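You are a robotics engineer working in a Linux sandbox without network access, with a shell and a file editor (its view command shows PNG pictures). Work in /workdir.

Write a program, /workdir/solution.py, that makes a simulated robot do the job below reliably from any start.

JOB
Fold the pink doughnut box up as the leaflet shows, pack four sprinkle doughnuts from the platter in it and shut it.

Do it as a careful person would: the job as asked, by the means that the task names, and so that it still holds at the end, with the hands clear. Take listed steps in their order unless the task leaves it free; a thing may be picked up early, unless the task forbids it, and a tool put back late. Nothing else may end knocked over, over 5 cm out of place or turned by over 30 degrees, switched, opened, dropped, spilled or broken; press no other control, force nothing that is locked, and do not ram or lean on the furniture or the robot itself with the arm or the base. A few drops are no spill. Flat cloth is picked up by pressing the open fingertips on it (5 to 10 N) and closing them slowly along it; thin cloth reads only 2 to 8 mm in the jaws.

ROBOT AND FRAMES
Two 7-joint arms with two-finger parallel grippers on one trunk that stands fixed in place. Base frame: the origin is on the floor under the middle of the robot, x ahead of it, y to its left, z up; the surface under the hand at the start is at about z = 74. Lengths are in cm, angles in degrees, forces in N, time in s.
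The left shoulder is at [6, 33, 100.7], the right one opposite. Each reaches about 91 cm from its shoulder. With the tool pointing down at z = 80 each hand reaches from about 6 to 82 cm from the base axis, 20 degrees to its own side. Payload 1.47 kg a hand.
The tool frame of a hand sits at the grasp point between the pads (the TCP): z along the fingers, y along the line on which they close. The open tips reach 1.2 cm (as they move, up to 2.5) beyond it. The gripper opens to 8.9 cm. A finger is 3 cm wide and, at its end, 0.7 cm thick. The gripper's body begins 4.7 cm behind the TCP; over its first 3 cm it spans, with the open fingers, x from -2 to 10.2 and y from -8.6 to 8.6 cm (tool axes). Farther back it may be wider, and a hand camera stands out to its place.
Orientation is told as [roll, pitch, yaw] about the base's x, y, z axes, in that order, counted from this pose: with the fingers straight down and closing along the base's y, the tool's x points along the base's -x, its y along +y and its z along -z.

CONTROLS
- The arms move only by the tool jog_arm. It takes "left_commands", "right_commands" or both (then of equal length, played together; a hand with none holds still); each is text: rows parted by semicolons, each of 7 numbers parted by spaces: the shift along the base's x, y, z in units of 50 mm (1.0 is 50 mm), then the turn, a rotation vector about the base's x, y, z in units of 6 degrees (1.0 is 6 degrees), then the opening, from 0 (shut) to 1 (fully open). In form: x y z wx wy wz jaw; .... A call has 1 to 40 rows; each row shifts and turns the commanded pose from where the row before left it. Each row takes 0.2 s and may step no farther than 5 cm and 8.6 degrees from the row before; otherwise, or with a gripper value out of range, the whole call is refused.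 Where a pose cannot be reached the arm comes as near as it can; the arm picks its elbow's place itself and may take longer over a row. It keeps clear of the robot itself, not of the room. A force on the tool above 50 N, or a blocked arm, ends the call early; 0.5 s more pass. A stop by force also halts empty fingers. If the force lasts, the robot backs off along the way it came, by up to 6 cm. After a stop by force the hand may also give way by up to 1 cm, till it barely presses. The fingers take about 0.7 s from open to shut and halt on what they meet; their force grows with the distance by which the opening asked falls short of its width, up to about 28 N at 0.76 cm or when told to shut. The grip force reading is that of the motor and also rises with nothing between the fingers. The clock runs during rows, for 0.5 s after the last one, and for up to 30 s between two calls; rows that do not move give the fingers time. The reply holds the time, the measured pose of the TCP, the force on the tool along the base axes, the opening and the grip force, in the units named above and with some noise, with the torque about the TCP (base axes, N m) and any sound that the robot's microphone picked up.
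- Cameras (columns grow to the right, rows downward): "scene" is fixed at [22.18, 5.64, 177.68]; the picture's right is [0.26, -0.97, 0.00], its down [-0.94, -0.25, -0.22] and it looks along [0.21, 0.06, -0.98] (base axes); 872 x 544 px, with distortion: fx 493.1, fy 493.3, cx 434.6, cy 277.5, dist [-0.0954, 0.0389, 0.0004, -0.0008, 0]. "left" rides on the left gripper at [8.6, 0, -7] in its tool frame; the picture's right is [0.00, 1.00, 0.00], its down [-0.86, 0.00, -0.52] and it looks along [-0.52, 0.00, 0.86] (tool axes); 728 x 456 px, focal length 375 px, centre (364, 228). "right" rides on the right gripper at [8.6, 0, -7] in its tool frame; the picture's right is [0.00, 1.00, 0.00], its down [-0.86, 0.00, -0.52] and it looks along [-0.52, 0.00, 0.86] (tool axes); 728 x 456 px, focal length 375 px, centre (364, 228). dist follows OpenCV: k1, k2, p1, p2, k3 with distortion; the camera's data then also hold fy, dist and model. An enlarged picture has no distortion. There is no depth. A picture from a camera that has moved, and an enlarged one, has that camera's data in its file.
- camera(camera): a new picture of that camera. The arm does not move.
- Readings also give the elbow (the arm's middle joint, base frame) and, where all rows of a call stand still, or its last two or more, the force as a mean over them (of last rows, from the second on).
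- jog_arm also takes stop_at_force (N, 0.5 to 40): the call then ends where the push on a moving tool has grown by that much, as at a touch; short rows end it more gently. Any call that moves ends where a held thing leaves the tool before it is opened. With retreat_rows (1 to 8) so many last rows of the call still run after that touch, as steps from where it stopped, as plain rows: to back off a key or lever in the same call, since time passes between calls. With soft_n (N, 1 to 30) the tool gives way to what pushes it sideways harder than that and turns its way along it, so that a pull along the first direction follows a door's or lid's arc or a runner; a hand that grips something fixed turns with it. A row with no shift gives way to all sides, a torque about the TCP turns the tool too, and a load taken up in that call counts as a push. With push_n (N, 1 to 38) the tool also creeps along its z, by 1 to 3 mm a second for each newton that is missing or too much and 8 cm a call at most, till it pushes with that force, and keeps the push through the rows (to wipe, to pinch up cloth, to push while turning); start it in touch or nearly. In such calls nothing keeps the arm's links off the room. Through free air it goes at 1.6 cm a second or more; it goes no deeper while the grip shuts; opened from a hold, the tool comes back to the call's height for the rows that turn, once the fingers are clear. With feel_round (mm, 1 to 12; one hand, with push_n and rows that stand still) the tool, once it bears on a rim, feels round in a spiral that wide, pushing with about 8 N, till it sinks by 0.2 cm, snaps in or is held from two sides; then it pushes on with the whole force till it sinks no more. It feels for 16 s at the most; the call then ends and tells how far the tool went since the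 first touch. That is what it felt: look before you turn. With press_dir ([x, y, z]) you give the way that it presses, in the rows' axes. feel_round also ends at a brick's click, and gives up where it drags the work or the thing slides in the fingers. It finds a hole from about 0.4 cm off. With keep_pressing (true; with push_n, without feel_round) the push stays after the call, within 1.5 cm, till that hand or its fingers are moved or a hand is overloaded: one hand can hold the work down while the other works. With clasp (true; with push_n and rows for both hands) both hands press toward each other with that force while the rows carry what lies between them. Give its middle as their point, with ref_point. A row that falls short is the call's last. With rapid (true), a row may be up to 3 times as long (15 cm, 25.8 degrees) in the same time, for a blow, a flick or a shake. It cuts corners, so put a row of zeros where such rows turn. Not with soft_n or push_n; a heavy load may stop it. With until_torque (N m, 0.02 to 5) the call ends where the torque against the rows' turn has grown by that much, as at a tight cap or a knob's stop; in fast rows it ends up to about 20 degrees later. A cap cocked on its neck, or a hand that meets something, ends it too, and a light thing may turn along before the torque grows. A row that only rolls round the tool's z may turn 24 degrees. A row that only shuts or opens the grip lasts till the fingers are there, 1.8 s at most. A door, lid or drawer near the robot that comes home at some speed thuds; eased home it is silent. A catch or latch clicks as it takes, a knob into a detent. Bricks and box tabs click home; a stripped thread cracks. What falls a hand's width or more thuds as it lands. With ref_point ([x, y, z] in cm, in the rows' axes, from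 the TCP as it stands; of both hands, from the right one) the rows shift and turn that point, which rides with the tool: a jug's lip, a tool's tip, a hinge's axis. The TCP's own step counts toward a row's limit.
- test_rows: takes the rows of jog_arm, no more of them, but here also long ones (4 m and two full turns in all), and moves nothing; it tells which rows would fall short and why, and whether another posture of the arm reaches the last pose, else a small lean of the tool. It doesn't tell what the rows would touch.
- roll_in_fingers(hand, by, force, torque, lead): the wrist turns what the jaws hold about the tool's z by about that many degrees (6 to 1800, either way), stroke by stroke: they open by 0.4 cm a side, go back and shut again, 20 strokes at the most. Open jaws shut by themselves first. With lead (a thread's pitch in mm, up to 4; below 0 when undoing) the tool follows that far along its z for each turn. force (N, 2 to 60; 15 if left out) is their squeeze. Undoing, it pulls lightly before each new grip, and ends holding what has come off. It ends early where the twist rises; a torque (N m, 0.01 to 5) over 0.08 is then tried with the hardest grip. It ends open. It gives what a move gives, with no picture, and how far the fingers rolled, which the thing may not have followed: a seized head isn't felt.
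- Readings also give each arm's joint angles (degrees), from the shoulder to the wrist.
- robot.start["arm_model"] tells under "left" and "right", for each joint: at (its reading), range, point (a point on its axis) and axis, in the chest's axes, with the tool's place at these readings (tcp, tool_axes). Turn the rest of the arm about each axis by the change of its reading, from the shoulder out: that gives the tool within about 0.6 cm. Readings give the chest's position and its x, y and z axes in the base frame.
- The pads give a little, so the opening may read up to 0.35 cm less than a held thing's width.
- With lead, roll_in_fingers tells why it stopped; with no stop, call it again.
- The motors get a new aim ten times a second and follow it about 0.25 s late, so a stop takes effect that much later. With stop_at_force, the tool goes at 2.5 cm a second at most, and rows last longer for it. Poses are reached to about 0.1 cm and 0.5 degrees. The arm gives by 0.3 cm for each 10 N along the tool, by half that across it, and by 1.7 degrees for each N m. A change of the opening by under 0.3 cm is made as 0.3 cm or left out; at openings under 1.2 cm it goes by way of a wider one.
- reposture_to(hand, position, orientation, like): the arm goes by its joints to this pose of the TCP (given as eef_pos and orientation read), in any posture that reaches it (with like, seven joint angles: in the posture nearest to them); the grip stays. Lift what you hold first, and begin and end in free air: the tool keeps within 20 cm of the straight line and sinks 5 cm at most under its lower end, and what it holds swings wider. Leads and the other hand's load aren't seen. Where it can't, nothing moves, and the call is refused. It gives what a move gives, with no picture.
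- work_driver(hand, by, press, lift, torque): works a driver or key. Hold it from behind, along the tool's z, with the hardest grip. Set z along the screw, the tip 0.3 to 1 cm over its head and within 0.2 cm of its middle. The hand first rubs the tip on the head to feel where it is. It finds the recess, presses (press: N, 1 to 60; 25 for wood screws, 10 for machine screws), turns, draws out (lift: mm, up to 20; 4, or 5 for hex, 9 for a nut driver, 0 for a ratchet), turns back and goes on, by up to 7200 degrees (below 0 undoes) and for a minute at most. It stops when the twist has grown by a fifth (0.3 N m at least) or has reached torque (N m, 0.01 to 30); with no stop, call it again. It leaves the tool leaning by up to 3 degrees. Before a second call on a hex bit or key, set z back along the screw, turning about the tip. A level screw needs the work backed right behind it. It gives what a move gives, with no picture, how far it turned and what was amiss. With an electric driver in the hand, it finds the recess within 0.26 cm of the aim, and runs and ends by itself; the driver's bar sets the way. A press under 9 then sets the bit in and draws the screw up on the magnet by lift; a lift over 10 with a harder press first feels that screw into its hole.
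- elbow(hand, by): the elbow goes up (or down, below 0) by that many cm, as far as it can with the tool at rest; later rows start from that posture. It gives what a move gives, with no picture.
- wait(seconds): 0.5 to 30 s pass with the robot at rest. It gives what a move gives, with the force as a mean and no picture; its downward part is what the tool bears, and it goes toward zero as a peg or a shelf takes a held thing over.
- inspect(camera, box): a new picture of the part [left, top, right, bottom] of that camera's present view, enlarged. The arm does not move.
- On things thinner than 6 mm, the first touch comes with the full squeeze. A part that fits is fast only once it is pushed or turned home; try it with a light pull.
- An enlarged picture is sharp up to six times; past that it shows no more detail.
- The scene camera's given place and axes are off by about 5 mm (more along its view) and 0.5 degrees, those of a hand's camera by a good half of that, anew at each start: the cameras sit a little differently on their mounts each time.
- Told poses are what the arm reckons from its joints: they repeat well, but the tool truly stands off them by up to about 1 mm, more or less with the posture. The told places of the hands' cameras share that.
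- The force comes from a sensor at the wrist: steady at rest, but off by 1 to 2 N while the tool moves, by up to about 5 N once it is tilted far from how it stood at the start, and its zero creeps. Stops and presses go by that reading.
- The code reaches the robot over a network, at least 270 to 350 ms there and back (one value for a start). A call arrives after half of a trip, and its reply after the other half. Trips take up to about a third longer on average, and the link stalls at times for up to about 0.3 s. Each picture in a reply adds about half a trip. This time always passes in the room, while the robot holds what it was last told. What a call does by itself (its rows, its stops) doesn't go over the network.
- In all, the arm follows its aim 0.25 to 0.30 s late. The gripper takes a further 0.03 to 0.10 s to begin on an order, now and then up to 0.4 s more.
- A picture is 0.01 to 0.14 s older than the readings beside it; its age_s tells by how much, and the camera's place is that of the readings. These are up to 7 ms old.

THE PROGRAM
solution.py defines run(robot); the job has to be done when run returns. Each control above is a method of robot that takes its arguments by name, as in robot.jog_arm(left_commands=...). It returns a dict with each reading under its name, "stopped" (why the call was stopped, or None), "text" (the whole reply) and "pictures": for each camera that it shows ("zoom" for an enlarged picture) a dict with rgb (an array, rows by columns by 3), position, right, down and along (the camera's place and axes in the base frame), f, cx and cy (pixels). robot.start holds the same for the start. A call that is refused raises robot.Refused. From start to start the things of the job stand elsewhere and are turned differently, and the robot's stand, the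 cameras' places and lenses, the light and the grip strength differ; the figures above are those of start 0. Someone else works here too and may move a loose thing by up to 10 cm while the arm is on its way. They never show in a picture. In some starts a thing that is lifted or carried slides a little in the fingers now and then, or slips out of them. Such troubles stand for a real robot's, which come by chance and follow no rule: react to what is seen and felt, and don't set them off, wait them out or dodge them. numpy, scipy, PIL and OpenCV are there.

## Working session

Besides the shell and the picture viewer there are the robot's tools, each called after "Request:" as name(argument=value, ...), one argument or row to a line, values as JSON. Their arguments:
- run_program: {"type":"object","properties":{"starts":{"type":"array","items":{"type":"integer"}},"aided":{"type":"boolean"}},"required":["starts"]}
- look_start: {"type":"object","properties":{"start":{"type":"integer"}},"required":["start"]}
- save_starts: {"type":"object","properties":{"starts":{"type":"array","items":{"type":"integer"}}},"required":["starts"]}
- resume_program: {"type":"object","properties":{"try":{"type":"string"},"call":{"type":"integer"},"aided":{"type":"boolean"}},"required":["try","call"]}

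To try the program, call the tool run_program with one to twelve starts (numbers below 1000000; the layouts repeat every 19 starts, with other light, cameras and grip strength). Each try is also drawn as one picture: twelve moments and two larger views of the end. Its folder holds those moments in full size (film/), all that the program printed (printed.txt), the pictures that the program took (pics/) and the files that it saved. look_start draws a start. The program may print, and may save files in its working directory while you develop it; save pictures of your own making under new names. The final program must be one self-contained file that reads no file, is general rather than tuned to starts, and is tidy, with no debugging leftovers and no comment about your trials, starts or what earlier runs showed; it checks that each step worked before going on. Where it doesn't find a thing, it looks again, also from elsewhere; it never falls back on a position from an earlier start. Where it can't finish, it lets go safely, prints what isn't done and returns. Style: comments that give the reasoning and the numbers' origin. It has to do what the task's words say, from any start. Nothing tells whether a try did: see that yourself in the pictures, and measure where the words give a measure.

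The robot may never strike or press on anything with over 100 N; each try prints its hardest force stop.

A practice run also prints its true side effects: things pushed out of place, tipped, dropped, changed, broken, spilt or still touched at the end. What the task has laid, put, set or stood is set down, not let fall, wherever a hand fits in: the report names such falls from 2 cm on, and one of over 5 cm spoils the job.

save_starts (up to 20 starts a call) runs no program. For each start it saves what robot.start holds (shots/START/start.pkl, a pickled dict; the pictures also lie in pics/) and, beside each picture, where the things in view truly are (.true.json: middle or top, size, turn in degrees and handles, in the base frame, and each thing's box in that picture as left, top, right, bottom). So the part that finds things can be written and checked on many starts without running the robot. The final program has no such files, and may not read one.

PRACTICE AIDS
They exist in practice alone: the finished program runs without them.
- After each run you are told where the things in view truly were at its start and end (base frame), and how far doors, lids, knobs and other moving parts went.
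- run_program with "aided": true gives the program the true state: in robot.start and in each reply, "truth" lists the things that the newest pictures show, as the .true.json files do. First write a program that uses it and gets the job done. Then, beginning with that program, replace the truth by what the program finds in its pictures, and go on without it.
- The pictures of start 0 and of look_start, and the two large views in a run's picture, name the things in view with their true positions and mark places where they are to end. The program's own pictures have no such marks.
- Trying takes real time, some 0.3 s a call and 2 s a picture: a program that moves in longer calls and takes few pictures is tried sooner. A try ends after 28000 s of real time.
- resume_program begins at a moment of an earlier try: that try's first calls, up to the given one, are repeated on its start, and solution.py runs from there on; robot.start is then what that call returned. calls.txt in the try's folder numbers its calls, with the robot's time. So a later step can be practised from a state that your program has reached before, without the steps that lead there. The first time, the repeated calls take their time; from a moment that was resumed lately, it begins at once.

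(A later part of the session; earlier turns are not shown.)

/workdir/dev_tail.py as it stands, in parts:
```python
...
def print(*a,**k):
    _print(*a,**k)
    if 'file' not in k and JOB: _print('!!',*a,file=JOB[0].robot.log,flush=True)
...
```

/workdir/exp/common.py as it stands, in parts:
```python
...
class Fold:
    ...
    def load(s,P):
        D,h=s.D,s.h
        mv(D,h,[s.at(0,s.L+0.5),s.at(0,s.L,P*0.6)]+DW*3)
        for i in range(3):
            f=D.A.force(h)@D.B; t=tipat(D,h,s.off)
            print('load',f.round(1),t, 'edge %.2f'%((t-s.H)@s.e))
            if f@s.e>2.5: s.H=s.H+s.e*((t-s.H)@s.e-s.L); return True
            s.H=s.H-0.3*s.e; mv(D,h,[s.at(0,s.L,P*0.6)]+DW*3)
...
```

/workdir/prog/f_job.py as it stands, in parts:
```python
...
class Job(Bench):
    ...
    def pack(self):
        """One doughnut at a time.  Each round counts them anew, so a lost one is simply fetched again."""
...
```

View /workdir/runs/061_start6/film.png

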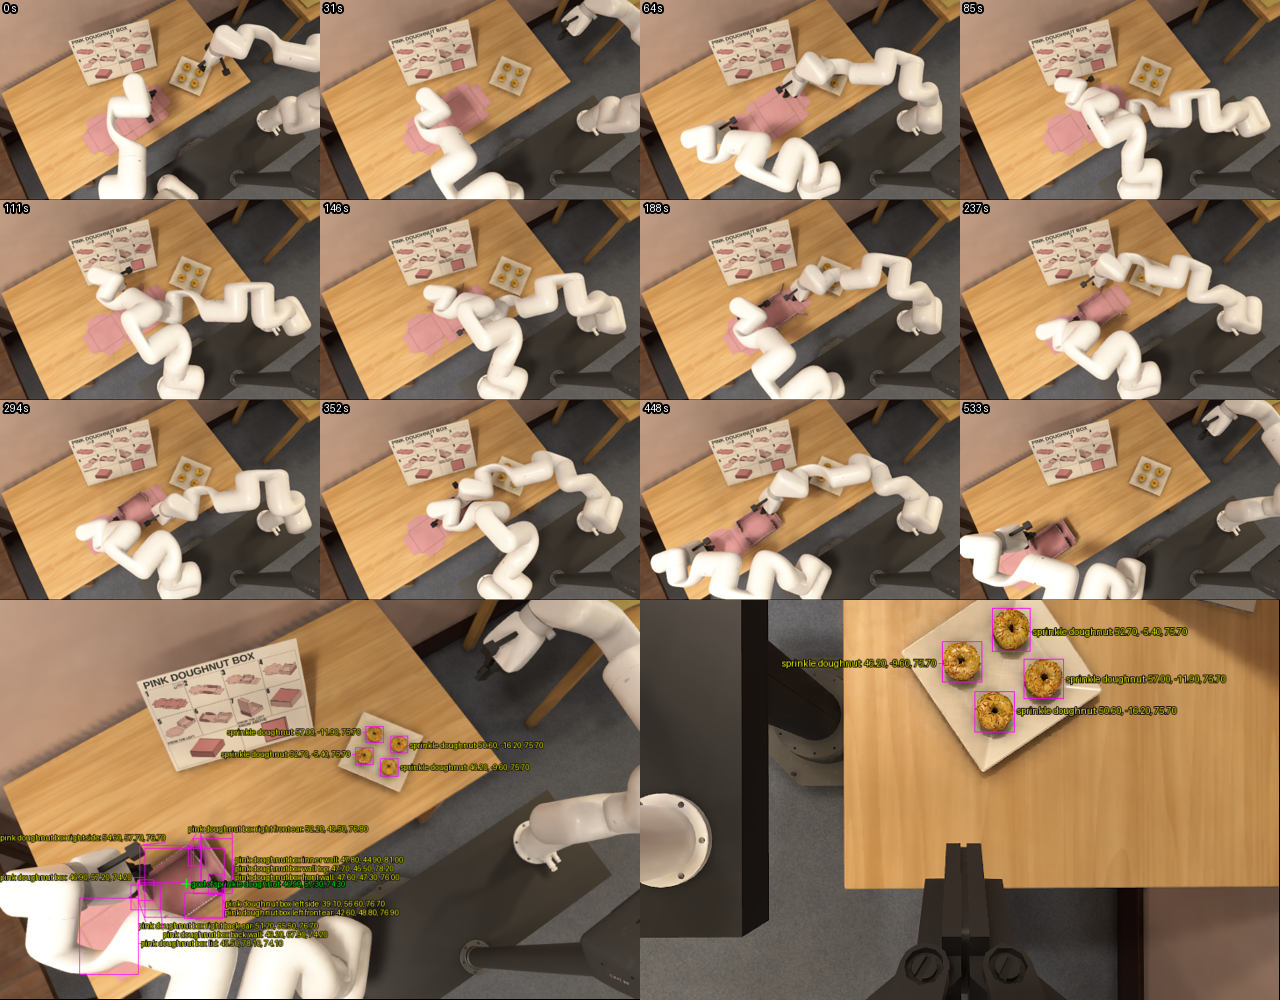

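```bash
cd /workdir && ./lg 061_start6 124 153 158 163 184 191 | cut -c1-230; grep -h '^J' runs/061_start{13,22,24,26,28,33,35,36,37}/log.txt | awk '{print}' | head -0; for s in 13 22 24 26 28 33 35 36 37; do echo $s $(grep -E '^== .* look' runs/061_start$s/log.txt | sed -n 3p | cut -c1-40); grep -B0 -A0 -E '^J' runs/061_start$s/log.txt | sed -n '1,20p' | awk -v s=$s '{print}' | grep -E 'l\[ *-?[0-9]+ +-?[0-9]+ +-?[0-9]+ +[0-9]+ +-?[0-9]+ +[0-9]+ +[2-9][0-9]\]' | tail -n +1 | head -3; done
```

```text
124 travel l[-0.1 22.1 14.9] F[ 0 0 0] r[ -4.1 -19.9 14.9] F[ 0 0 0]  
125 travel l[-0.3 4.1 12.9] F[ 0 0 0] r[ -4.1 -19.9 12.9] F[ 1 0 0]  
128 lower l[-0.3 2.9 1.4] F[0 0 0] r[ -2.8 -20.5  0.7] F[ 0 0 0]  
129 touch r[ -2.7 -20.5  0.3] F[ 1 0 0]  ST 4 : touch
130 hold l[0  2.7 0.6] F[0 0 21]  
131 press_edge (lF[ 0 0 21]) r[ -3.06 -19.75  0.26] F[0 -5 3]  
132 lift_by (lF[ 0 0 21]) r[ -3.07 -19.58  1.31] F[ 0 -7 1] FW3 WT3 IW3 
133 back_down (lF[ 0 0 21]) r[ -2.9 -20.7  0.5] F[ 1 0 0] FW0 WT1 IW1 box(49.2, 26.7, 5.0, 0) 
134 press_edge (lF[ 0 1 21]) r[ -2.98 -19.65  0.25] F[ 1 -9 2]  
135 lift_by (lF[0 1 21]) r[ -3.08 -18.02  5.47] F[ 2 -3 0] FW20 WT11 IW10 
136 carry (lF[0 1 21]) r[-3 -8 10.7] F[ 1 -1 1] NS89 NFE89 FFE89 FW87 WT8 IW7 
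137 fold_over (lF[0 1 21]) r[-2 -5.1 6.5] F[ 1 -1 5] NFE90 FFE90 FW90 WT65 IW12 
138 pinch_wall (lF[ 0 1 21]) r[-1.3 -5.1 6.9] F[0 0 3] WT60 IW8 right hand out of reach, approached as far as the arm can: row 3 (row 3: the
139 rise l[-0.1 2.9 0.7] F[0 4 4] r[-1.1 -5.4 7.7] F[ 1 -4 0] w4.5 WT57 IW7 box(49.0, 26.9, 5.0, 0) right hand out of reach, approached as f
140 travel l[-0.2 21.9 0.7] F[-1 -3 8] r[-1.3 -7.8 7.8] F[ 0 0 0] w4.6 NBE87 FW50 WT32 IW1 box(48.0, 40.5, 4.0, 0) 
141 travel l[-0.1 22.4 15.3] F[ 0 0 0] r[-0.1 -6.2 15.6] F[ 1 0 1] NS87 NFE86 FFE87 NBE85 
144 travel r[-0.1 -8 15.6] F[1 0 1]  
145 travel l[-0.5 29.9 32.3] F[ 0 0 0] r[ -5.8 -28.5 32.6] F[1 0 1]  
148 travel l[-2.7 6 32.4] F[ 0 0 -1] r[ -8.4 -56.4 32.6] F[ 1 0 1]  
151 travel l[-0.1 22.4 15.3] F[ 0 0 0] r[-0.1 -6.2 15.6] F[ 1 0 1]  

158 lower l[-0.2 2.7 1.2] F[ 0 0 0]  
159 hold l[-0.1 2.7 0.6] F[-1 -2 28]  
160 begin_flap (lF[-1 -2 28]) r[ -3 -18.5  7.2] F[0 0 1]  
161 carry (lF[-1 -2 28]) r[ -3.2 -15.2  8.4] F[ 1 0 1]  right hand out of reach, approached as far as the arm can: row 3 (row 3: the arm wou
162 rise l[-0.3 2.6 12.7] F[ 0 0 0] r[ -3.2 -15.2 12.9] F[1 0 0]  
163 travel l[-0.3 22 12.7] F[0 0 0]  

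184 lower l[-0.4 3.2 0.9] F[ 0 0 0]  
185 hold l[-0.4 3.2 0.6] F[-5 -4 39]  
186 begin_flap (lF[-5 -4 40]) r[ -2.8 -18.8  7.2] F[ 0 0 0]  
187 carry (lF[-5 -4 39]) r[ -2.9 -10.7 10.5] F[ 1 -1 0] FFE88 FW62 WT34 right hand out of reach, approached as far as the arm can: row 6 (ro
188 rise l[-0.3 3.2 0.6] F[ 0 -6 19] r[ -2.9 -10.8 11.8] F[ 1 0 0] FFE87 FW50 WT32 right hand out of reach, approached as far as the arm can
189 travel l[-0.4 22.1 0.6] F[-1 -7 17] FBE86 FW47 IW1 box(46.9, 57.1, 4.0, 0) 
190 travel l[-0.5 22.7 14.7] F[ 0 0 -1] r[-0.1 -6.5 15.5] F[ 2 0 0] NBE83 WT31 

13 == 86 look [43.9 17. -0.2] err[0.2 0.
J 14 l[ 21  27 -38 124  39  44  46][ 23  30 125] r[ 49  20  10 130   5  22 -36][ 15 -21 127]
J 15 l[ 21  27 -38 124  39  44  46][ 23  30 125] r[ 49  21  10 131   5  20 -36][ 15 -21 126]
J 161 l[ 15   9   1 146  36  24  73][ 15  30 129] r[ 33  15   8 138 -25  20  63][ 16 -26 128]
22 == 85 look [44.8 15.7 -0.4] err[-0.1 -0.
J 14 l[  1   5 -23 149  22  32  48][ 14  35 129] r[ 49  29  -7 113  20  33 -62][ 19 -19 124]
J 15 l[  1   6 -23 149  22  32  48][ 14  35 129] r[ 49  30  -6 114  20  30 -63][ 19 -19 123]
J 143 l[ -8  10  25 146  26  21  82][ 16  32 129] r[ 48  15  -9 140 -14  18  52][ 15 -24 128]
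24 == 85 look [45.3 13.9 1.6] err[ 0. -0.
J 14 l[ -3  -8 -13 166  18  26  58][  7  34 130] r[ 47  30 -10 112  23  34 -70][ 19 -20 124]
J 15 l[ -3  -8 -13 166  18  26  58][  7  34 130] r[ 47  30  -9 113  24  32 -71][ 20 -20 123]
J 143 l[-12  13  30 144  20  20  90][ 17  33 128] r[ 55  15 -17 140  -4  17  40][ 15 -24 128]
26 == 86 look [45.6 14.8 0.5] err[0. 0.1
J 14 l[  0   0 -20 156  19  29  52][ 11  35 130] r[ 48  31  -9 110  22  35 -66][ 20 -19 123]
J 15 l[  0   0 -20 156  19  29  52][ 11  35 130] r[ 48  32  -8 110  22  33 -67][ 20 -19 123]
J 144 l[ -8  13  26 143  23  22  86][ 17  32 128] r[ 52  16 -14 140  -7  17  45][ 15 -24 128]
28 == 86 look [47.9 22.2 0.5] err[ 0.2 -0.
J 14 l[ 15  59 -56  86  59  71  34][ 33  30 113] r[ 55  44  -6  88  16  42 -51][ 20 -14 118]
J 15 l[ 15  59 -56  86  59  71  34][ 33  30 113] r[ 55  44  -6  89  16  39 -51][ 20 -14 118]
J 144 l[ 26  14 -19 139  39  30  64][ 17  29 128] r[ 56  25 -13 124  -4  24  46][ 16 -20 125]
33 == 86 look [44.5 17.6 0.4] err[0. 0.
J 14 l[ 15  12 -24 142  28  32  57][ 17  32 129] r[ 44   9  10 146  14  17 -50][ 12 -26 129]
J 15 l[ 15  12 -24 142  28  32  57][ 17  32 129] r[ 44  10  11 147  15  15 -50][ 13 -25 129]
J 144 l[ -2   9  16 146  31  23  76][ 16  32 129] r[ 38  17   3 136 -21  21  59][ 16 -25 127]
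35 == 86 look [41.7 14. -6.8] err[0.1 0.
J 14 l[ 22  33 -44 118  44  49  40][ 25  29 123] r[ 51  28  -4 114  17  31 -57][ 18 -19 124]
J 15 l[ 22  33 -44 118  44  49  40][ 25  29 123] r[ 50  29  -3 115  17  29 -58][ 18 -19 124]
J 72 l[ 134  -42 -115  130  -32   42   32][ 24  45 121] r[ 56  25  11 130  16   7 -34][ 15 -18 125]
36 == 72 look [36.9 24.1 -8.2] err[ 0. 0.
J 130 l[  4  -2   2 159  34  27  57][ 10  32 130] r[ 62  15  -4 137 -19  25  84][ 12 -22 128]
J 175 l[-21  13 -11 137  19  36  42][ 16  38 128] r[ 42  46  23  89 -17  40 -20][ 23 -15 118]
J 176 l[-21  13 -11 137  19  36  42][ 16  38 128] r[ 42  46  23  90 -18  38 -20][ 23 -15 117]
37 == 86 look [44.3 16.2 -1.2] err[-0.2 0.
J 14 l[ -5  -4 -21 160  16  28  50][  9  35 130] r[ 49  22  -1 125  16  27 -56][ 16 -21 126]
J 15 l[ -5  -4 -21 160  16  28  50][  9  35 130] r[ 48  23   0 126  16  24 -57][ 17 -21 126]
J 144 l[-12  10  29 146  25  22  82][ 16  33 129] r[ 45  14  -5 140 -16  19  56][ 15 -25 128]
```

```bash
cd /workdir && grep -E '^(==|!!)' runs/061_start22/log.txt | tail -16 | cut -c1-200; ./lg 061_start22 280 400 | cut -c1-200; cat lg
```

```text
== 278 look [43.9 14.7  0.5] err[-0.1 -0.1  0.5]  ag0.92
== 296 look [43.9 14.7  0.5] err[-0.1 -0.1  0.5]  ag0.93
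== 314 look [43.9 14.7  0.5] err[-0.1 -0.1  0.5]  ag0.94
!! packing: the doughnut is not between the fingers; looking again
== 329 look [43.9 14.7  0.5] err[-0.1 -0.1  0.5]  ag0.94
== 347 look [43.9 14.7  0.5] err[-0.1 -0.1  0.5]  ag0.93
!! packing: the fingers do not get down beside the doughnut; looking again
== 357 look [43.9 14.7  0.5] err[-0.1 -0.1  0.5]  ag0.94
== 372 survey [43.9 10.9  0.2] err[-0.1 -3.9  0.2]  edge25.5 dn4
== 389 survey [43.9 11.   0.2] err[-0.1 -3.8  0.2]  edge25.5 dn4
== 406 survey [43.9 10.9  0.2] err[-0.1 -3.9  0.2]  edge25.5 dn4
!! packing: the box does not look as it should; looking again
== 423 survey [43.9 10.9  0.2] err[-0.1 -3.9  0.2]  edge25.5 dn4
== 440 survey [43.9 10.9  0.2] err[-0.1 -3.9  0.2]  edge25.5 dn4
!! Stopped, as the box does not look as it should.  Not done: packing the doughnuts, shutting the lid
!! calls 441 real 2157 {'NS': 90, 'FS': 90, 'NFE': 90, 'FFE': 90, 'NBE': 87, 'FBE': 87, 'NW': 92, 'FWi': 92, 'TU': 66, 'FW': 89, 'WT': 91, 'IW': 88, 'BW': 34, 'LID': 5}
281 pick r[ 3 -27.7  7 ] F[ 0 0 1] w5.8  
283 pick r[ 3 -28.1  7 ] F[ 0 -1 1] w5.8  
284 lower r[ 3 -28.1  3.5] F[ 0 -1 1] w5.8  
285 touch r[ 3 -28.1  1.1] F[0 0 2] w5.8  ST 15 : touch
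286 pick r[ 3 -28.1  1.1] F[ 0 -1 1] w3.7 g1.8  
287 carry r[3 3.2 7 ] F[ 1 -1 1] w3.7 g1.6  
290 touch r[3.1 3.2 0.7] F[0 -1 2] w3.7 g1.5  
291 carry r[3.1 3.1 3.6] F[ 0 -1 1] w5.8  
292 rise r[ 3  3 13.3] F[ 0 -1 1] w5.8  
293 travel r[ 3 -8 13.3] F[ 0 -1 1] w5.8  
294 travel l[ 0 22.5 23.4] F[ 1 0 0] r[0 -6.6 15.5] F[ 0 -1 0]  
297 travel r[ 1.1 -42.6 19.5] F[ 1 -1 0]  
299 pick r[ -4.2 -31.5  7 ] F[ 0 -1 1] w5.8  
301 pick r[ -4.1 -31.9  7.1] F[ 0 -1 1] w5.8  
302 lower r[ -4.1 -31.9  3.6] F[ 0 -1 1] w5.8  
303 touch r[ -4.1 -31.9  1.2] F[ 0 0 2] w5.8  ST 15 : touch
304 pick r[ -4.1 -31.8  1.2] F[ 0 -1 1] w3.7 g1.8  
305 carry r[-3.3 3.2 6.9] F[ 0 0 1] w3.7 g1.5  
308 touch r[-3.3 3.3 0.7] F[ 0 -1 3] w3.7 g1.6  
309 carry r[-3.3 3.2 3.5] F[ 0 -1 1] w5.8  
310 rise l[ 0 22.5 24 ] F[1 0 0] r[-3.4 3.2 13.3] F[ 0 0 1] w5.8  
311 travel r[-3.4 -8 13.3] F[ 1 -1 1] w5.8  
312 travel l[ 0 22.6 23.5] F[1 0 0] r[-0.1 -6.6 15.5] F[ 1 -1 0]  
315 travel r[ 0.5 -44.3 19.4] F[ 0 -1 0]  
317 pick r[ 6.4 -34.6  7 ] F[ 0 -1 1] w5.8  
319 pick r[ 6.3 -35.1  7 ] F[ 0 0 1] w5.8  
320 lower r[ 6.3 -35.1  3.6] F[ 0 0 1] w5.8  
321 touch r[ 6.3 -35  0.9] F[0 -1 2] w5.8  ST 16 : touch
322 pick r[ 6.4 -35.1  1.1] F[0 -1 1] w4.3 g5.2  
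323 carry r[ 3.1 -3.2 7 ] F[ 0 0 1] w4.3 g4.9  
325 rise l[0 22.5 24 ] F[1 0 0] r[ 3.2 -3.3 13.2] F[ 0 -1 1] w4.3 g4.9  
326 travel r[ 3.1 -8.1 13.1] F[ 0 -1 1] w4.3 g5.1  
327 travel l[0 22.5 23.5] F[0 1 0] r[ 0 -6.7 15.6] F[ 0 -1 0] w3.9 g12.0  
330 travel r[ 3 -46  19.5] F[ 0 -1 0] w3.9 g11.1  
332 pick r[ -0.5 -38.3  7.1] F[ 0 0 1] w5.8  
334 pick r[ -0.7 -38.8  7.1] F[ 0 -1 1] w5.8  
335 lower r[ -0.7 -38.9  3.7] F[ 0 0 1] w5.8  
336 touch r[ -0.6 -38.9  1.3] F[ 0 0 2] w5.8  ST 15 : touch
337 pick r[ -0.7 -38.8  1.3] F[ 0 0 1] w3.7 g2.5  
338 carry r[ 3.2 -3  7 ] F[0 0 1] w3.7 g1.7  
341 touch r[ 3.2 -3  0.7] F[ 0 -1 3] w3.7 g2.4  
342 carry r[ 3.2 -3.1 3.6] F[ 0 -1 1] w5.8  
343 rise l[ 0 22.5 24 ] F[ 1 0 0] r[ 3.2 -3.2 13.4] F[ 0 0 1] w5.8  
344 travel r[ 3.2 -7.9 13.3] F[ 0 0 1] w5.8  
345 travel l[ 0 22.5 23.5] F[ 1 0 0] r[ 0 -6.6 15.5] F[ 0 -1 0]  
348 pick r[ 2.4 -2.1 7 ] F[ 0 -1 1] w5.8  
350 pick r[ 2.9 -2.8 7.1] F[ 0 0 1] w5.8  
351 lower r[ 2.9 -2.8 3.6] F[0 0 1] w5.8  
352 touch r[ 2.9 -2.8 1.7] F[ 0 -1 2] w5.8 g0.8  ST 13 : touch
353 rise l[ 0 22.5 24 ] F[ 1 1 0] r[ 2.9 -2.8 13.2] F[ 0 -1 1] w5.8  
354 travel r[ 2.9 -7.9 13.2] F[ 0 -1 1] w5.8  
355 travel l[ 0 22.5 23.5] F[1 1 0] r[-0.1 -6.5 15.3] F[ 0 0 0]  
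358 travel r[ -1.1 -60.6 19.4] F[ 0 -1 0]  
360 rise l[ 0 22.5 24 ] F[1 0 0]  
361 travel l[ 2.5 41.8 32.4] F[ 1 0 0] r[ 2 -17.3 32.4] F[ 0 -1 0]  
364 travel l[ 2.3 17.8 32.5] F[1 0 0] r[ 1.7 -45.3 32.3] F[ 0 -1 0]  
367 travel l[-3.5 41.9 32.5] F[1 0 0] r[ -4.1 -17.2 32.4] F[ 0 -1 0]  
370 travel l[-3.7 17.8 32.5] F[ 1 0 0] r[ -4.4 -45.3 32.4] F[ 0 -1 0]  
373 travel l[0 22.6 23.4] F[1 0 0] r[-0.1 -6.6 15.3] F[ 0 0 0]  
376 rise l[-0.1 22.6 24 ] F[1 0 0]  
377 travel r[-0.1 -8 15.4] F[ 0 -1 0]  
378 travel l[ 2.2 45.6 32.4] F[1 0 0] r[ 2 -13.5 32.4] F[ 0 -1 0]  
381 travel l[ 2.1 21.6 32.5] F[ 1 0 0] r[ 1.8 -41.5 32.4] F[ 0 -1 0]  
384 travel l[-3.8 45.6 32.5] F[ 0 0 0] r[ -4 -13.5 32.4] F[ 0 -1 1]  
387 travel l[-3.8 21.6 32.4] F[1 0 0] r[ -4.2 -41.5 32.4] F[ 0 -1 0]  
390 travel l[0 22.6 23.4] F[1 0 0] r[-0.2 -6.5 15.3] F[ 0 -1 1]  
393 rise l[0 22.7 24 ] F[1 0 0]  
394 travel r[-0.1 -8 15.3] F[ 0 -1 0]  
395 travel l[ 2.1 45.6 32.4] F[1 0 0] r[ 1.9 -13.5 32.3] F[ 0 -1 0]  
398 travel l[ 2.1 21.6 32.4] F[1 0 0] r[ 1.9 -41.5 32.4] F[ 0 -1 0]  

#!/bin/bash
# lg RUN a b [a b ...]
L=/workdir/runs/$1/log.txt; shift
while [ -n "$1" ]; do awk -v a=$1 -v b=$2 '$1+0>=a && $1+0<=b && $2 !~ /^(view|part|raise_cam)/' $L | sed -E 's/<[a-z_<]+//; s/the force on the tool //; s/stopped in row/ST/; s/\(left hand\)|\(right hand\)//; s/changed by as.*/touch/; s/\(the readings.*//; s/ w0.0//g; s/-0([] ])/0\1/g' | cut -c1-140; echo; shift 2; done
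```

View /workdir/runs/061_start22/film.png

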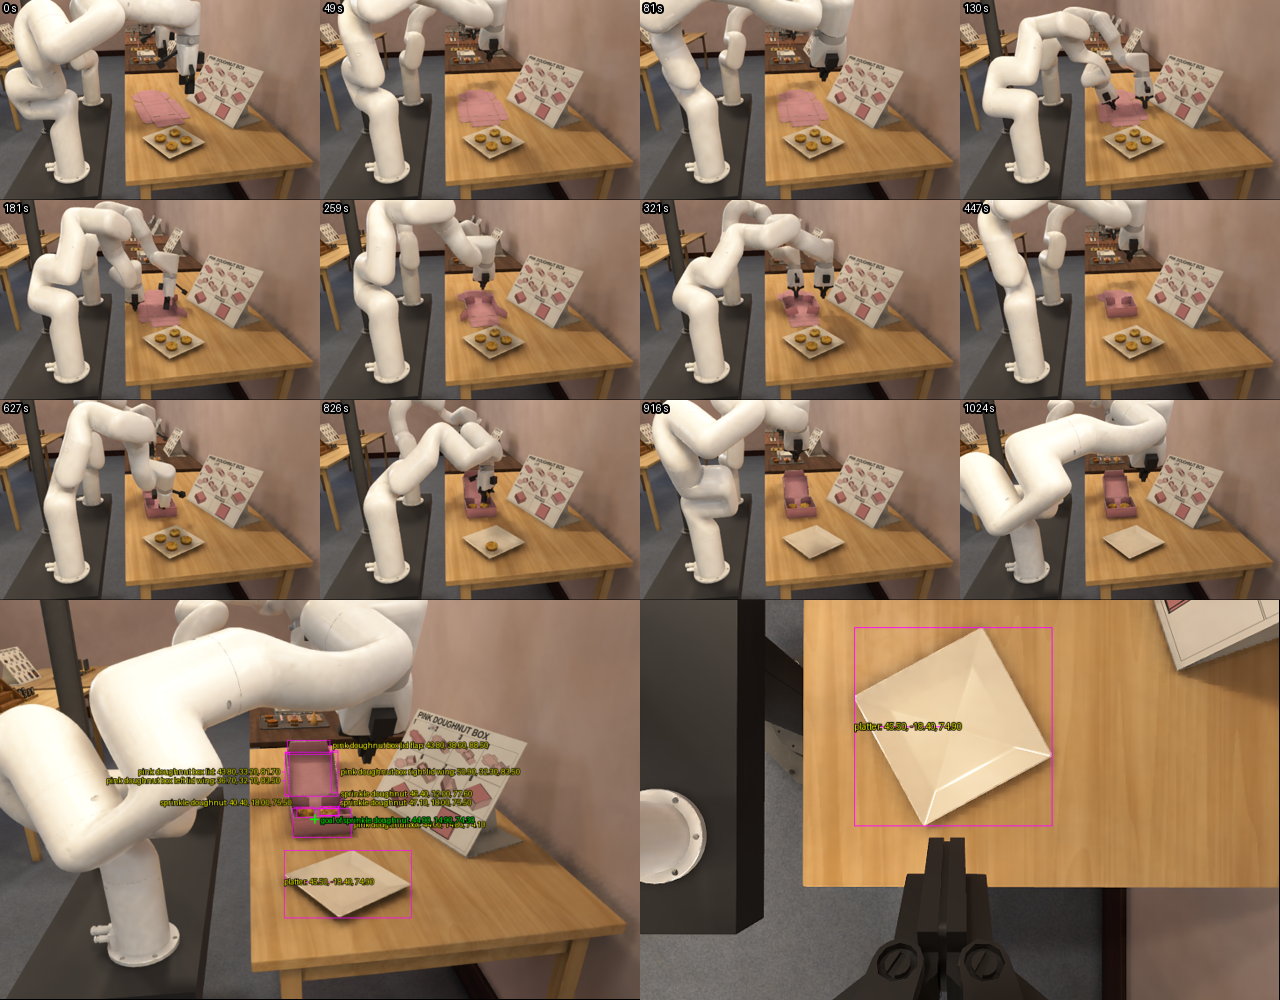

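```bash
cd /workdir && cat pt.py; ls runs/061_start22/v3[0-5]*.pkl; python3 - <<'E'
import pickle,cv2,numpy as np
ims=[]
for n in (306,318,324,329,331,333,339,347,349):
    d=pickle.load(open('runs/061_start22/v%03d.pkl'%n,'rb'))
    im=cv2.imdecode(d['pic']['rgb'],1)[...,::-1].copy()
    cv2.putText(im,'%d %s'%(n,d['hand']),(10,30),0,1,(255,0,0),2)
    ims.append(cv2.resize(im,None,fx=.6,fy=.6,interpolation=cv2.INTER_AREA))
    print(n,d['truth'].get('sprinkle doughnut'))
cv2.imwrite('m.png',np.vstack([np.hstack(ims[i:i+3]) for i in (0,3,6)]))
E
```

```text
import glob,pickle,json,sys
src=''.join(open(f).read() for f in sorted(glob.glob('/workdir/prog/[a-f]_*.py')))
exec(src)
np.set_printoptions(suppress=True,precision=1,linewidth=200)
def state(run,n):
    st=pickle.load(open(f'/workdir/runs/{run}/s{n:03d}.pkl','rb'))
    room=Room.__new__(Room); room.edge,room.distance=st['room']
    return Carton(st['place'],st['bends']),room
def views(run,ns,st=None):
    out=[]
    for n in ns:
        d=pickle.load(open(f'/workdir/runs/{run}/v{n:03d}.pkl','rb')); p=d['pic']; p['rgb']=cv2.imdecode(p['rgb'],1)
        v=View(d['hand'],p,st and st['wood'].get(d['hand'])); v.raw=p['rgb']; v.truth=d['truth']
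        out.append(v.mount(st['mounts'][d['hand']]) if st else v)
    return out
def raw(run,n): return pickle.load(open(f'/workdir/runs/{run}/s{n:03d}.pkl','rb'))
runs/061_start22/v300.pkl
runs/061_start22/v306.pkl
runs/061_start22/v307.pkl
runs/061_start22/v313.pkl
runs/061_start22/v314.pkl
runs/061_start22/v316.pkl
runs/061_start22/v318.pkl
runs/061_start22/v324.pkl
runs/061_start22/v328.pkl
runs/061_start22/v329.pkl
runs/061_start22/v331.pkl
runs/061_start22/v333.pkl
runs/061_start22/v339.pkl
runs/061_start22/v340.pkl
runs/061_start22/v346.pkl
runs/061_start22/v347.pkl
runs/061_start22/v349.pkl
runs/061_start22/v356.pkl
runs/061_start22/v357.pkl
runs/061_start22/v359.pkl
306 {'name': 'sprinkle doughnut', 'centre': [50.7, -20.0, 75.7], 'size': [4.9, 4.7, 2.3], 'yaw': -11.0, 'tilt': 0, 'foot_top_z': [74.6, 76.9]}
318 {'name': 'sprinkle doughnut', 'centre': [50.7, -20.0, 75.7], 'size': [4.9, 4.7, 2.3], 'yaw': -11.0, 'tilt': 0, 'foot_top_z': [74.6, 76.9]}
324 {'name': 'sprinkle doughnut', 'centre': [43.9, -23.6, 75.7], 'size': [4.8, 4.8, 2.3], 'yaw': 59.0, 'tilt': 0, 'foot_top_z': [74.6, 76.9]}
329 {'name': 'sprinkle doughnut', 'centre': [43.9, -23.6, 75.7], 'size': [4.8, 4.8, 2.3], 'yaw': 59.0, 'tilt': 0, 'foot_top_z': [74.6, 76.9]}
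331 {'name': 'sprinkle doughnut', 'centre': [43.9, -23.6, 75.7], 'size': [4.8, 4.8, 2.3], 'yaw': 59.0, 'tilt': 0, 'foot_top_z': [74.6, 76.9]}
333 {'name': 'sprinkle doughnut', 'centre': [43.4, -23.8, 75.8], 'corners': [[40.8, -23.6, 76.1], [44.0, -26.2, 76.3], [45.9, -23.2, 76.2], [43.0, -21.3, 76.1]], 'top_z': 77.0}
339 {'name': 'sprinkle doughnut', 'centre': [46.9, 11.9, 81.4], 'corners': [[44.7, 11.7, 80.6], [47.3, 9.6, 81.9], [49.3, 11.7, 82.3], [46.6, 14.3, 81.8]], 'top_z': 82.6}
347 {'name': 'sprinkle doughnut', 'centre': [47.0, 11.9, 75.5], 'corners': [[45.2, 13.8, 75.8], [44.7, 10.7, 75.7], [48.7, 10.1, 76.0], [48.6, 13.6, 75.9]], 'top_z': 76.7}
349 {'name': 'sprinkle doughnut', 'centre': [47.0, 11.9, 75.5], 'corners': [[45.2, 13.8, 75.8], [44.7, 10.7, 75.7], [48.7, 10.1, 76.0], [48.6, 13.6, 75.9]], 'top_z': 76.7}
```

View /workdir/m.png

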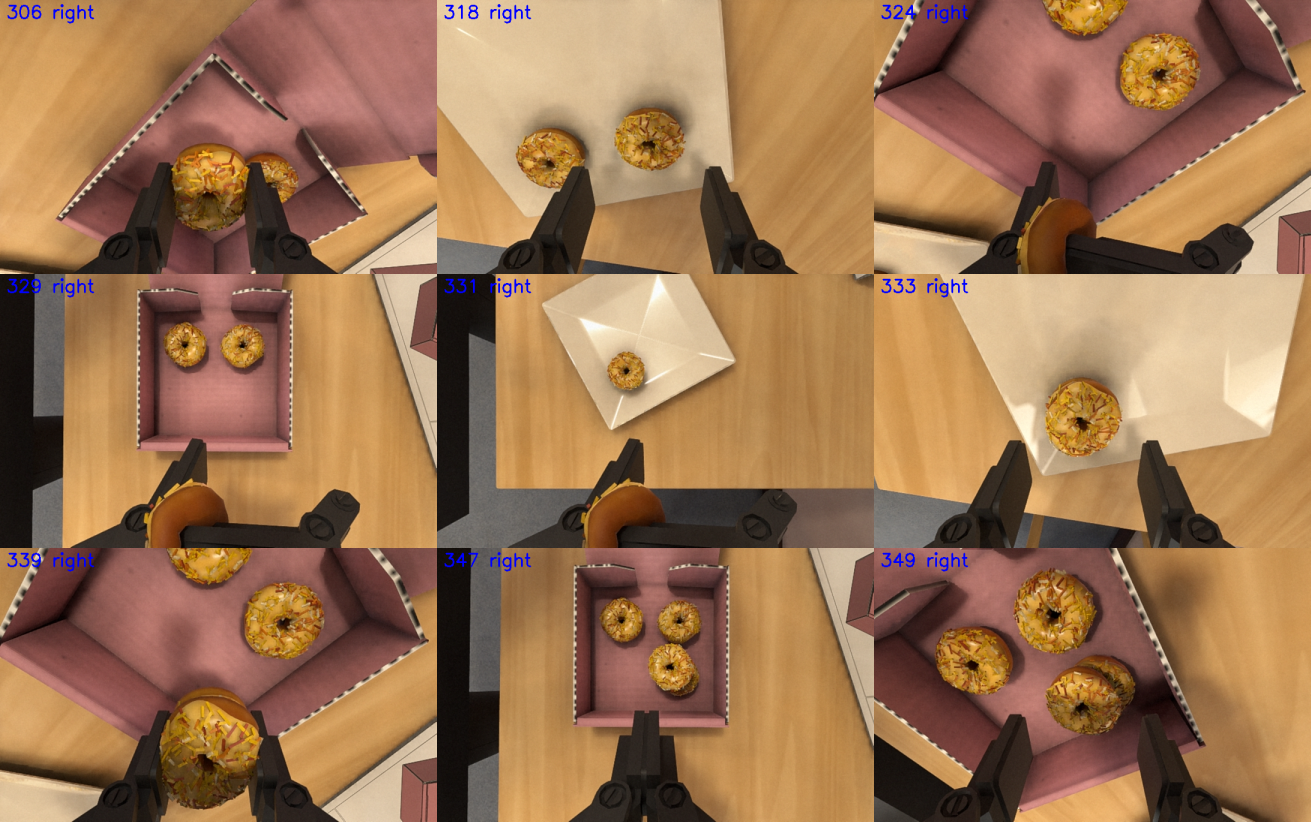

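```bash
cd /workdir; grep -E '^(==|!!)' runs/061_start28/log.txt | tail -22 | cut -c1-200; ./lg 061_start28 372 420 | cut -c1-200
```

```text
== 103 look [47.7 22.1  0.5] err[ 0.1 -0.1  0.5] FS 82/83 FBE 88/87 FFE -39/-40 NS 82/83 NBE 88/87 NFE -39/-40 ag0.97
== 120 look [47.7 22.1  0.6] err[ 0.1 -0.1  0.6] FS 72/72 FBE 88/87 FFE 87/87 NS 77/77 NBE 88/87 NFE 87/87 ag0.88
== 137 look [47.9 22.1  1.2] err[ 0.2 -0.1  0.2] FS 90/90 FBE 88/87 FFE 86/87 NS 89/90 NBE 88/87 NFE 87/87 ag0.96
== 177 look [47.9 21.9  1.2] err[ 0.2 -0.   0.2] FW 88/89 ag0.96
== 184 survey [47.8 21.9  1.2] err[ 0.1 -0.   0.2]  edge25.5 dn4
== 199 survey [46.3 16.7 -0.9] err[ 0.1 -0.1  0.1]  edge25.5 dn4
== 203 look [46.4 16.7 -0.8] err[ 0.2 -0.1  0.2]  ag0.96
== 222 look [46.3 16.6 -0.7] err[ 0.2 -0.1  0.3] FWi 92/92 ag0.95
== 241 look [46.4 16.6 -0.3] err[ 0.2 -0.1  0.7] NW 92/92 ag0.95
== 260 look [46.3 16.4 -0.5] err[ 0.2 -0.1  0.5] TU 67/66 ag0.95
== 276 look [46.2 16.3 -0.6] err[ 0.1 -0.1  0.4] BW 15/-0 LID -3/-1 TU 67/66 ag0.96
== 291 look [46.2 16.3 -0.6] err[ 0.2 -0.1  0.4] BW 36/14 LID -3/13 TU 68/66 ag0.95
== 295 look [46.2 16.3 -0.6] err[ 0.2 -0.1  0.4]  ag0.95
== 313 look [46.2 16.4 -0.6] err[ 0.2 -0.   0.4]  ag0.94
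== 331 look [46.2 16.3 -0.6] err[ 0.2 -0.1  0.4]  ag0.97
== 349 look [46.2 16.4 -0.7] err[ 0.2 -0.   0.3]  ag0.96
== 367 look [46.2 16.4 -0.7] err[ 0.2 -0.   0.3]  ag0.97
== 390 look [46.2 15.9 -0.8] err[0.2 0.  0.2] BW 86/87 LID 80/78 TU 77/90 ag0.93
!! the lid: something is in the way of the fingers; looking again
== 402 look [46.2 16.8 -0.6] err[ 0.2 -0.   0.4] BW 21/87 LID 43/45 TU 67/67 ag0.92
!! Stopped, as the box is not to be seen.  Not done: shutting the lid
!! calls 446 real 2290 {'NS': 90, 'FS': 90, 'NFE': 90, 'FFE': 90, 'NBE': 87, 'FBE': 87, 'NW': 91, 'FWi': 91, 'TU': 67, 'FW': 90, 'WT': 93, 'IW': 86, 'BW': 17, 'LID': 49}
372 lower r[-0.1 -7.3 6.7] F[0 0 0]  
373 hold r[0 -7.3 5.6] F[ 1 2 10] FW89 
374 lower l[ 0.1 32.9 7.6] F[ 0 -1 1] (rF[ 1 2 10])  
375 stand_lid l[ 0.1 6.3 17.9] F[ 1 0 1] (rF[ 0 0 10]) FW90 LID14 
376 lower_lid l[0.1 4.5 9.9] F[-1 1 7] (rF[ 0 1 10]) TU63 FW89 BW90 LID47 
377 lower_lid r[ -0.1 -13.6  8.7] F[0 0 0] NBE90 FBE90 TU54 LID48 box(46.0, 16.2, -1.0, 0) 
378 lower_lid l[0.1 3.1 7.4] F[ 0 0 1] LID69 box(46.0, 15.9, -1.0, 0) 
381 lower_lid l[0.1 7.1 5.9] F[ 2 -3 16] NBE89 FBE89 FW90 BW86 LID76 box(46.0, 15.9, -1.0, 1) 
382 lower_lid (lF[ 1 -1 16]) r[-0.1 -7.6 6.6] F[ 0 -1 0] TU88 LID77 box(46.0, 15.9, -1.0, 2) 
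383 lower_lid l[0.1 7 5.9] F[-5 3 29] r[-0.1 -8.1 6.4] F[0 0 0] TU92 FW89 BW87 LID78 box(46.0, 15.9, -1.0, 0) 
384 lower_lid (lF[-5 3 29]) r[ -0.1 -13.7  7.1] F[ 0 0 0] NW91 FWi91 
385 lower_lid l[0.2 7 6.1] F[-6 4 34] LID77 
386 rise l[ 0.2 7.2 23.9] F[ 1 -1 0] r[ -0.2 -13.7 12.9] F[0 0 0] TU90 LID78 
387 travel l[ 0.2 22 24 ] F[ 0 0 0]  
388 travel l[ 0.3 22.6 23.3] F[ 0 -1 0] r[-0.1 -6.6 15.5] F[0 0 0]  
391 travel l[ 0.3 22.2 25.9] F[ 1 -1 0] r[-0.2 -8 14.9] F[0 0 0]  
392 travel l[ 0.2 11.8 23.9] F[0 -1 0] r[-0.2 -7.8 12.9] F[0 0 0]  
395 lower r[-0.1 -7.3 6.6] F[ 0 0 0] box(46.0, 16.2, -1.0, 0) 
396 hold r[-0.3 -7.5 5.2] F[ 1 -1 8] TU67 FW90 LID43 box(46.0, 16.7, -1.0, 0) 
397 lower l[ 0.3 11.8 15.8] F[0 -1 3] TU77 LID93 ST 18 : touch
398 rise l[ 0.3 11.7 23.9] F[ 0 -1 0] r[-0.3 -7.5 13 ] F[0 0 0] TU67 LID45 
399 travel l[ 0.3 22.1 24 ] F[ 0 -1 0]  
400 travel l[ 0 22.4 23.6] F[ 0 -1 0] r[ 0.1 -6.5 15.4] F[0 0 0]  
403 travel l[ 0.1 27.8 26.1] F[ 1 -1 0] r[ 0.1 -7.8 14.9] F[0 0 0] NBE87 FBE87 
404 travel l[ 0.1 27.8 24 ] F[ 1 -1 1] r[ 0 -7.6 12.9] F[0 0 0]  
407 lower r[ 0.1 -7.1 6.6] F[-1 0 0]  
408 hold r[ 0 -7.1 5.6] F[ 1 2 12] FW89 
409 lower l[ 0.1 27.8 8.4] F[ 0 -1 1] (rF[ 1 1 13])  
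410 stand_lid l[ 0  3.2 13 ] F[ 1 0 1] TU66 FW90 WT93 IW86 LID68 box(45.9, 11.4, 0.0, 0) 
411 lower_lid l[0.1 4.3 9.8] F[ 0 0 1] LID70 box(45.9, 10.8, -1.0, 0) 
412 lower_lid r[ -0.1 -13.4  8.6] F[-1 0 0] BW46 LID69 box(45.9, 10.6, -1.0, 0) 
413 lower_lid l[0 2.9 7.6] F[ 0 0 1] BW44 LID70 box(45.8, 8.0, -1.0, 0) 
416 lower_lid l[-0.4 7  5.3] F[ 0 0 1] BW15 LID65 box(45.8, 7.5, 1.0, 0) 
417 lower_lid r[ 0.1 -7.3 6.5] F[0 -1 0] LID64 
418 lower_lid l[-0.5 6.8 4.8] F[0 0 2] r[ 0 -8  6.3] F[0 0 0] BW2 LID90 box(45.8, 7.5, 2.0, 0) 
419 lower_lid r[ 0.1 -13.4  7 ] F[0 0 0] TU71 
420 lower_lid l[-0.4 6.8 4.9] F[ 0 0 5] TU82 BW0 LID95 
```

View /workdir/runs/061_start28/film.png

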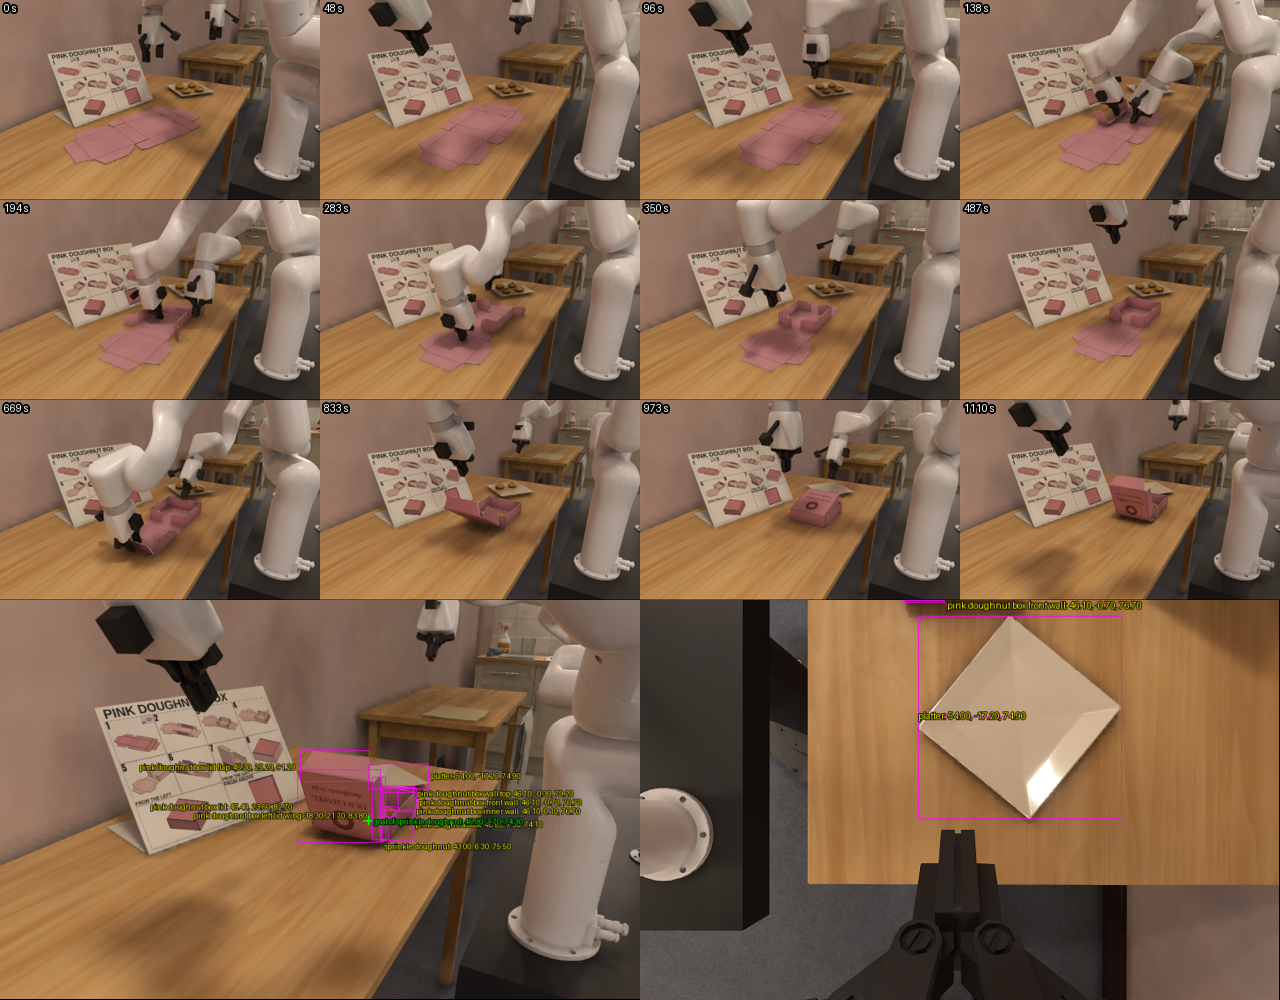

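```bash
cd /workdir; python3 - <<'E'
import glob,re,pickle,numpy as np
for d in sorted(glob.glob('runs/05[78]_*')+glob.glob('runs/061_*')):
    L=open(d+'/log.txt').read().split('\n')
    views=sum('view<pick' in l for l in L); 
    g=[re.search(r'w(\d\.\d)( g(\d+\.\d))?',l).group(1,3) for l in L if re.match(r'\d+ carry<pack',l) and ' 7' in l or re.match(r'\d+ carry<pack.* 6\.9',l)]
    t=[re.search(r'r\[([^\]]*)\]',l).group(1).split()[-1] for l in L if 'touch<pick' in l]
    ss=[pickle.load(open(f,'rb'))['doughnuts'] for f in sorted(glob.glob(d+'/s*.pkl'))]
    first=np.array(ss[0]); mv=max([np.linalg.norm(first-p,axis=1).min() for s in ss for p in s if p[1]<-2]+[0]) if len(first) else -1
    print(d[5:],'pickviews',views,'touch z',t,'grip',[b for a,b in g],'moved %.1f'%mv)
E
```

```text
057_start12 pickviews 4 touch z ['0.9', '1.1', '1', '1'] grip ['1.2', '0.7', '0.7', '0.9'] moved 0.3
057_start2 pickviews 0 touch z [] grip [] moved 0.2
057_start4 pickviews 4 touch z ['1.1', '1.1', '1.1', '1.2'] grip ['0.8', '1.4', '1.2', '0.8'] moved 0.3
057_start8 pickviews 4 touch z ['1.2', '1', '1.1', '1.1'] grip [None, '1.4', None, '1.6'] moved 0.3
058_start0 pickviews 4 touch z ['1', '1.1', '1.1', '1.1'] grip ['0.7', '1.3', '1.1', '0.7'] moved 0.4
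058_start1 pickviews 4 touch z ['1.1', '1.1', '1.1', '1.2'] grip ['1.0', '1.7', '1.0', '1.7'] moved 0.4
058_start10 pickviews 4 touch z ['1.1', '1.2', '1.1', '1.2'] grip ['1.1', None, '1.1', '0.8'] moved 7.7
058_start11 pickviews 4 touch z ['1', '1.1', '1', '1.1'] grip ['1.3', '1.5', '1.8', '1.5'] moved 0.4
058_start13 pickviews 4 touch z ['0.9', '0.9', '1', '1'] grip ['1.1', None, '2.2', '1.9'] moved 0.2
058_start15 pickviews 4 touch z ['1.1', '1.1', '1', '1.1'] grip ['0.7', '0.9', '0.7', '1.8'] moved 0.4
058_start21 pickviews 4 touch z ['1.1', '1.2', '1', '1.2'] grip ['1.0', '2.2', '1.9', '1.5'] moved 7.8
058_start6 pickviews 0 touch z [] grip [] moved 0.0
061_start13 pickviews 4 touch z ['1.1', '1', '1', '0.9'] grip ['1.2', '1.2', '0.9', '1.1'] moved 0.3
061_start22 pickviews 5 touch z ['1.1', '1.2', '0.9', '1.3', '1.7'] grip ['1.6', '1.5', '4.9', '1.7'] moved 20.8
061_start24 pickviews 4 touch z ['1', '1.1', '1.1', '1.2'] grip ['1.1', '1.6', '1.5', '1.2'] moved 0.4
061_start26 pickviews 4 touch z ['1', '1.2', '1.1', '1.1'] grip ['1.0', '1.8', '1.8', '1.4', None, '0.9', '1.6'] moved 7.9
061_start28 pickviews 4 touch z ['1.1', '1.1', '1.1', '1.2'] grip ['1.2', '1.8', '1.2', '1.0'] moved 0.5
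061_start33 pickviews 4 touch z ['1.1', '1.1', '1', '1.1'] grip ['1.6', '0.9', '2.0', '1.0'] moved 0.2
061_start35 pickviews 4 touch z ['0.9', '0.9', '1', '1'] grip ['1.4', '1.8', '1.3', None] moved 0.5
061_start36 pickviews 4 touch z ['0.9', '1.2', '1', '1.2'] grip ['1.3', '1.2', '1.5', '1.3'] moved 0.6
061_start37 pickviews 4 touch z ['1.1', '1.2', '1.1', '1.1'] grip ['1.7', '1.6', '1.6', None] moved 0.3
061_start6 pickviews 0 touch z [] grip [] moved 0.2
```

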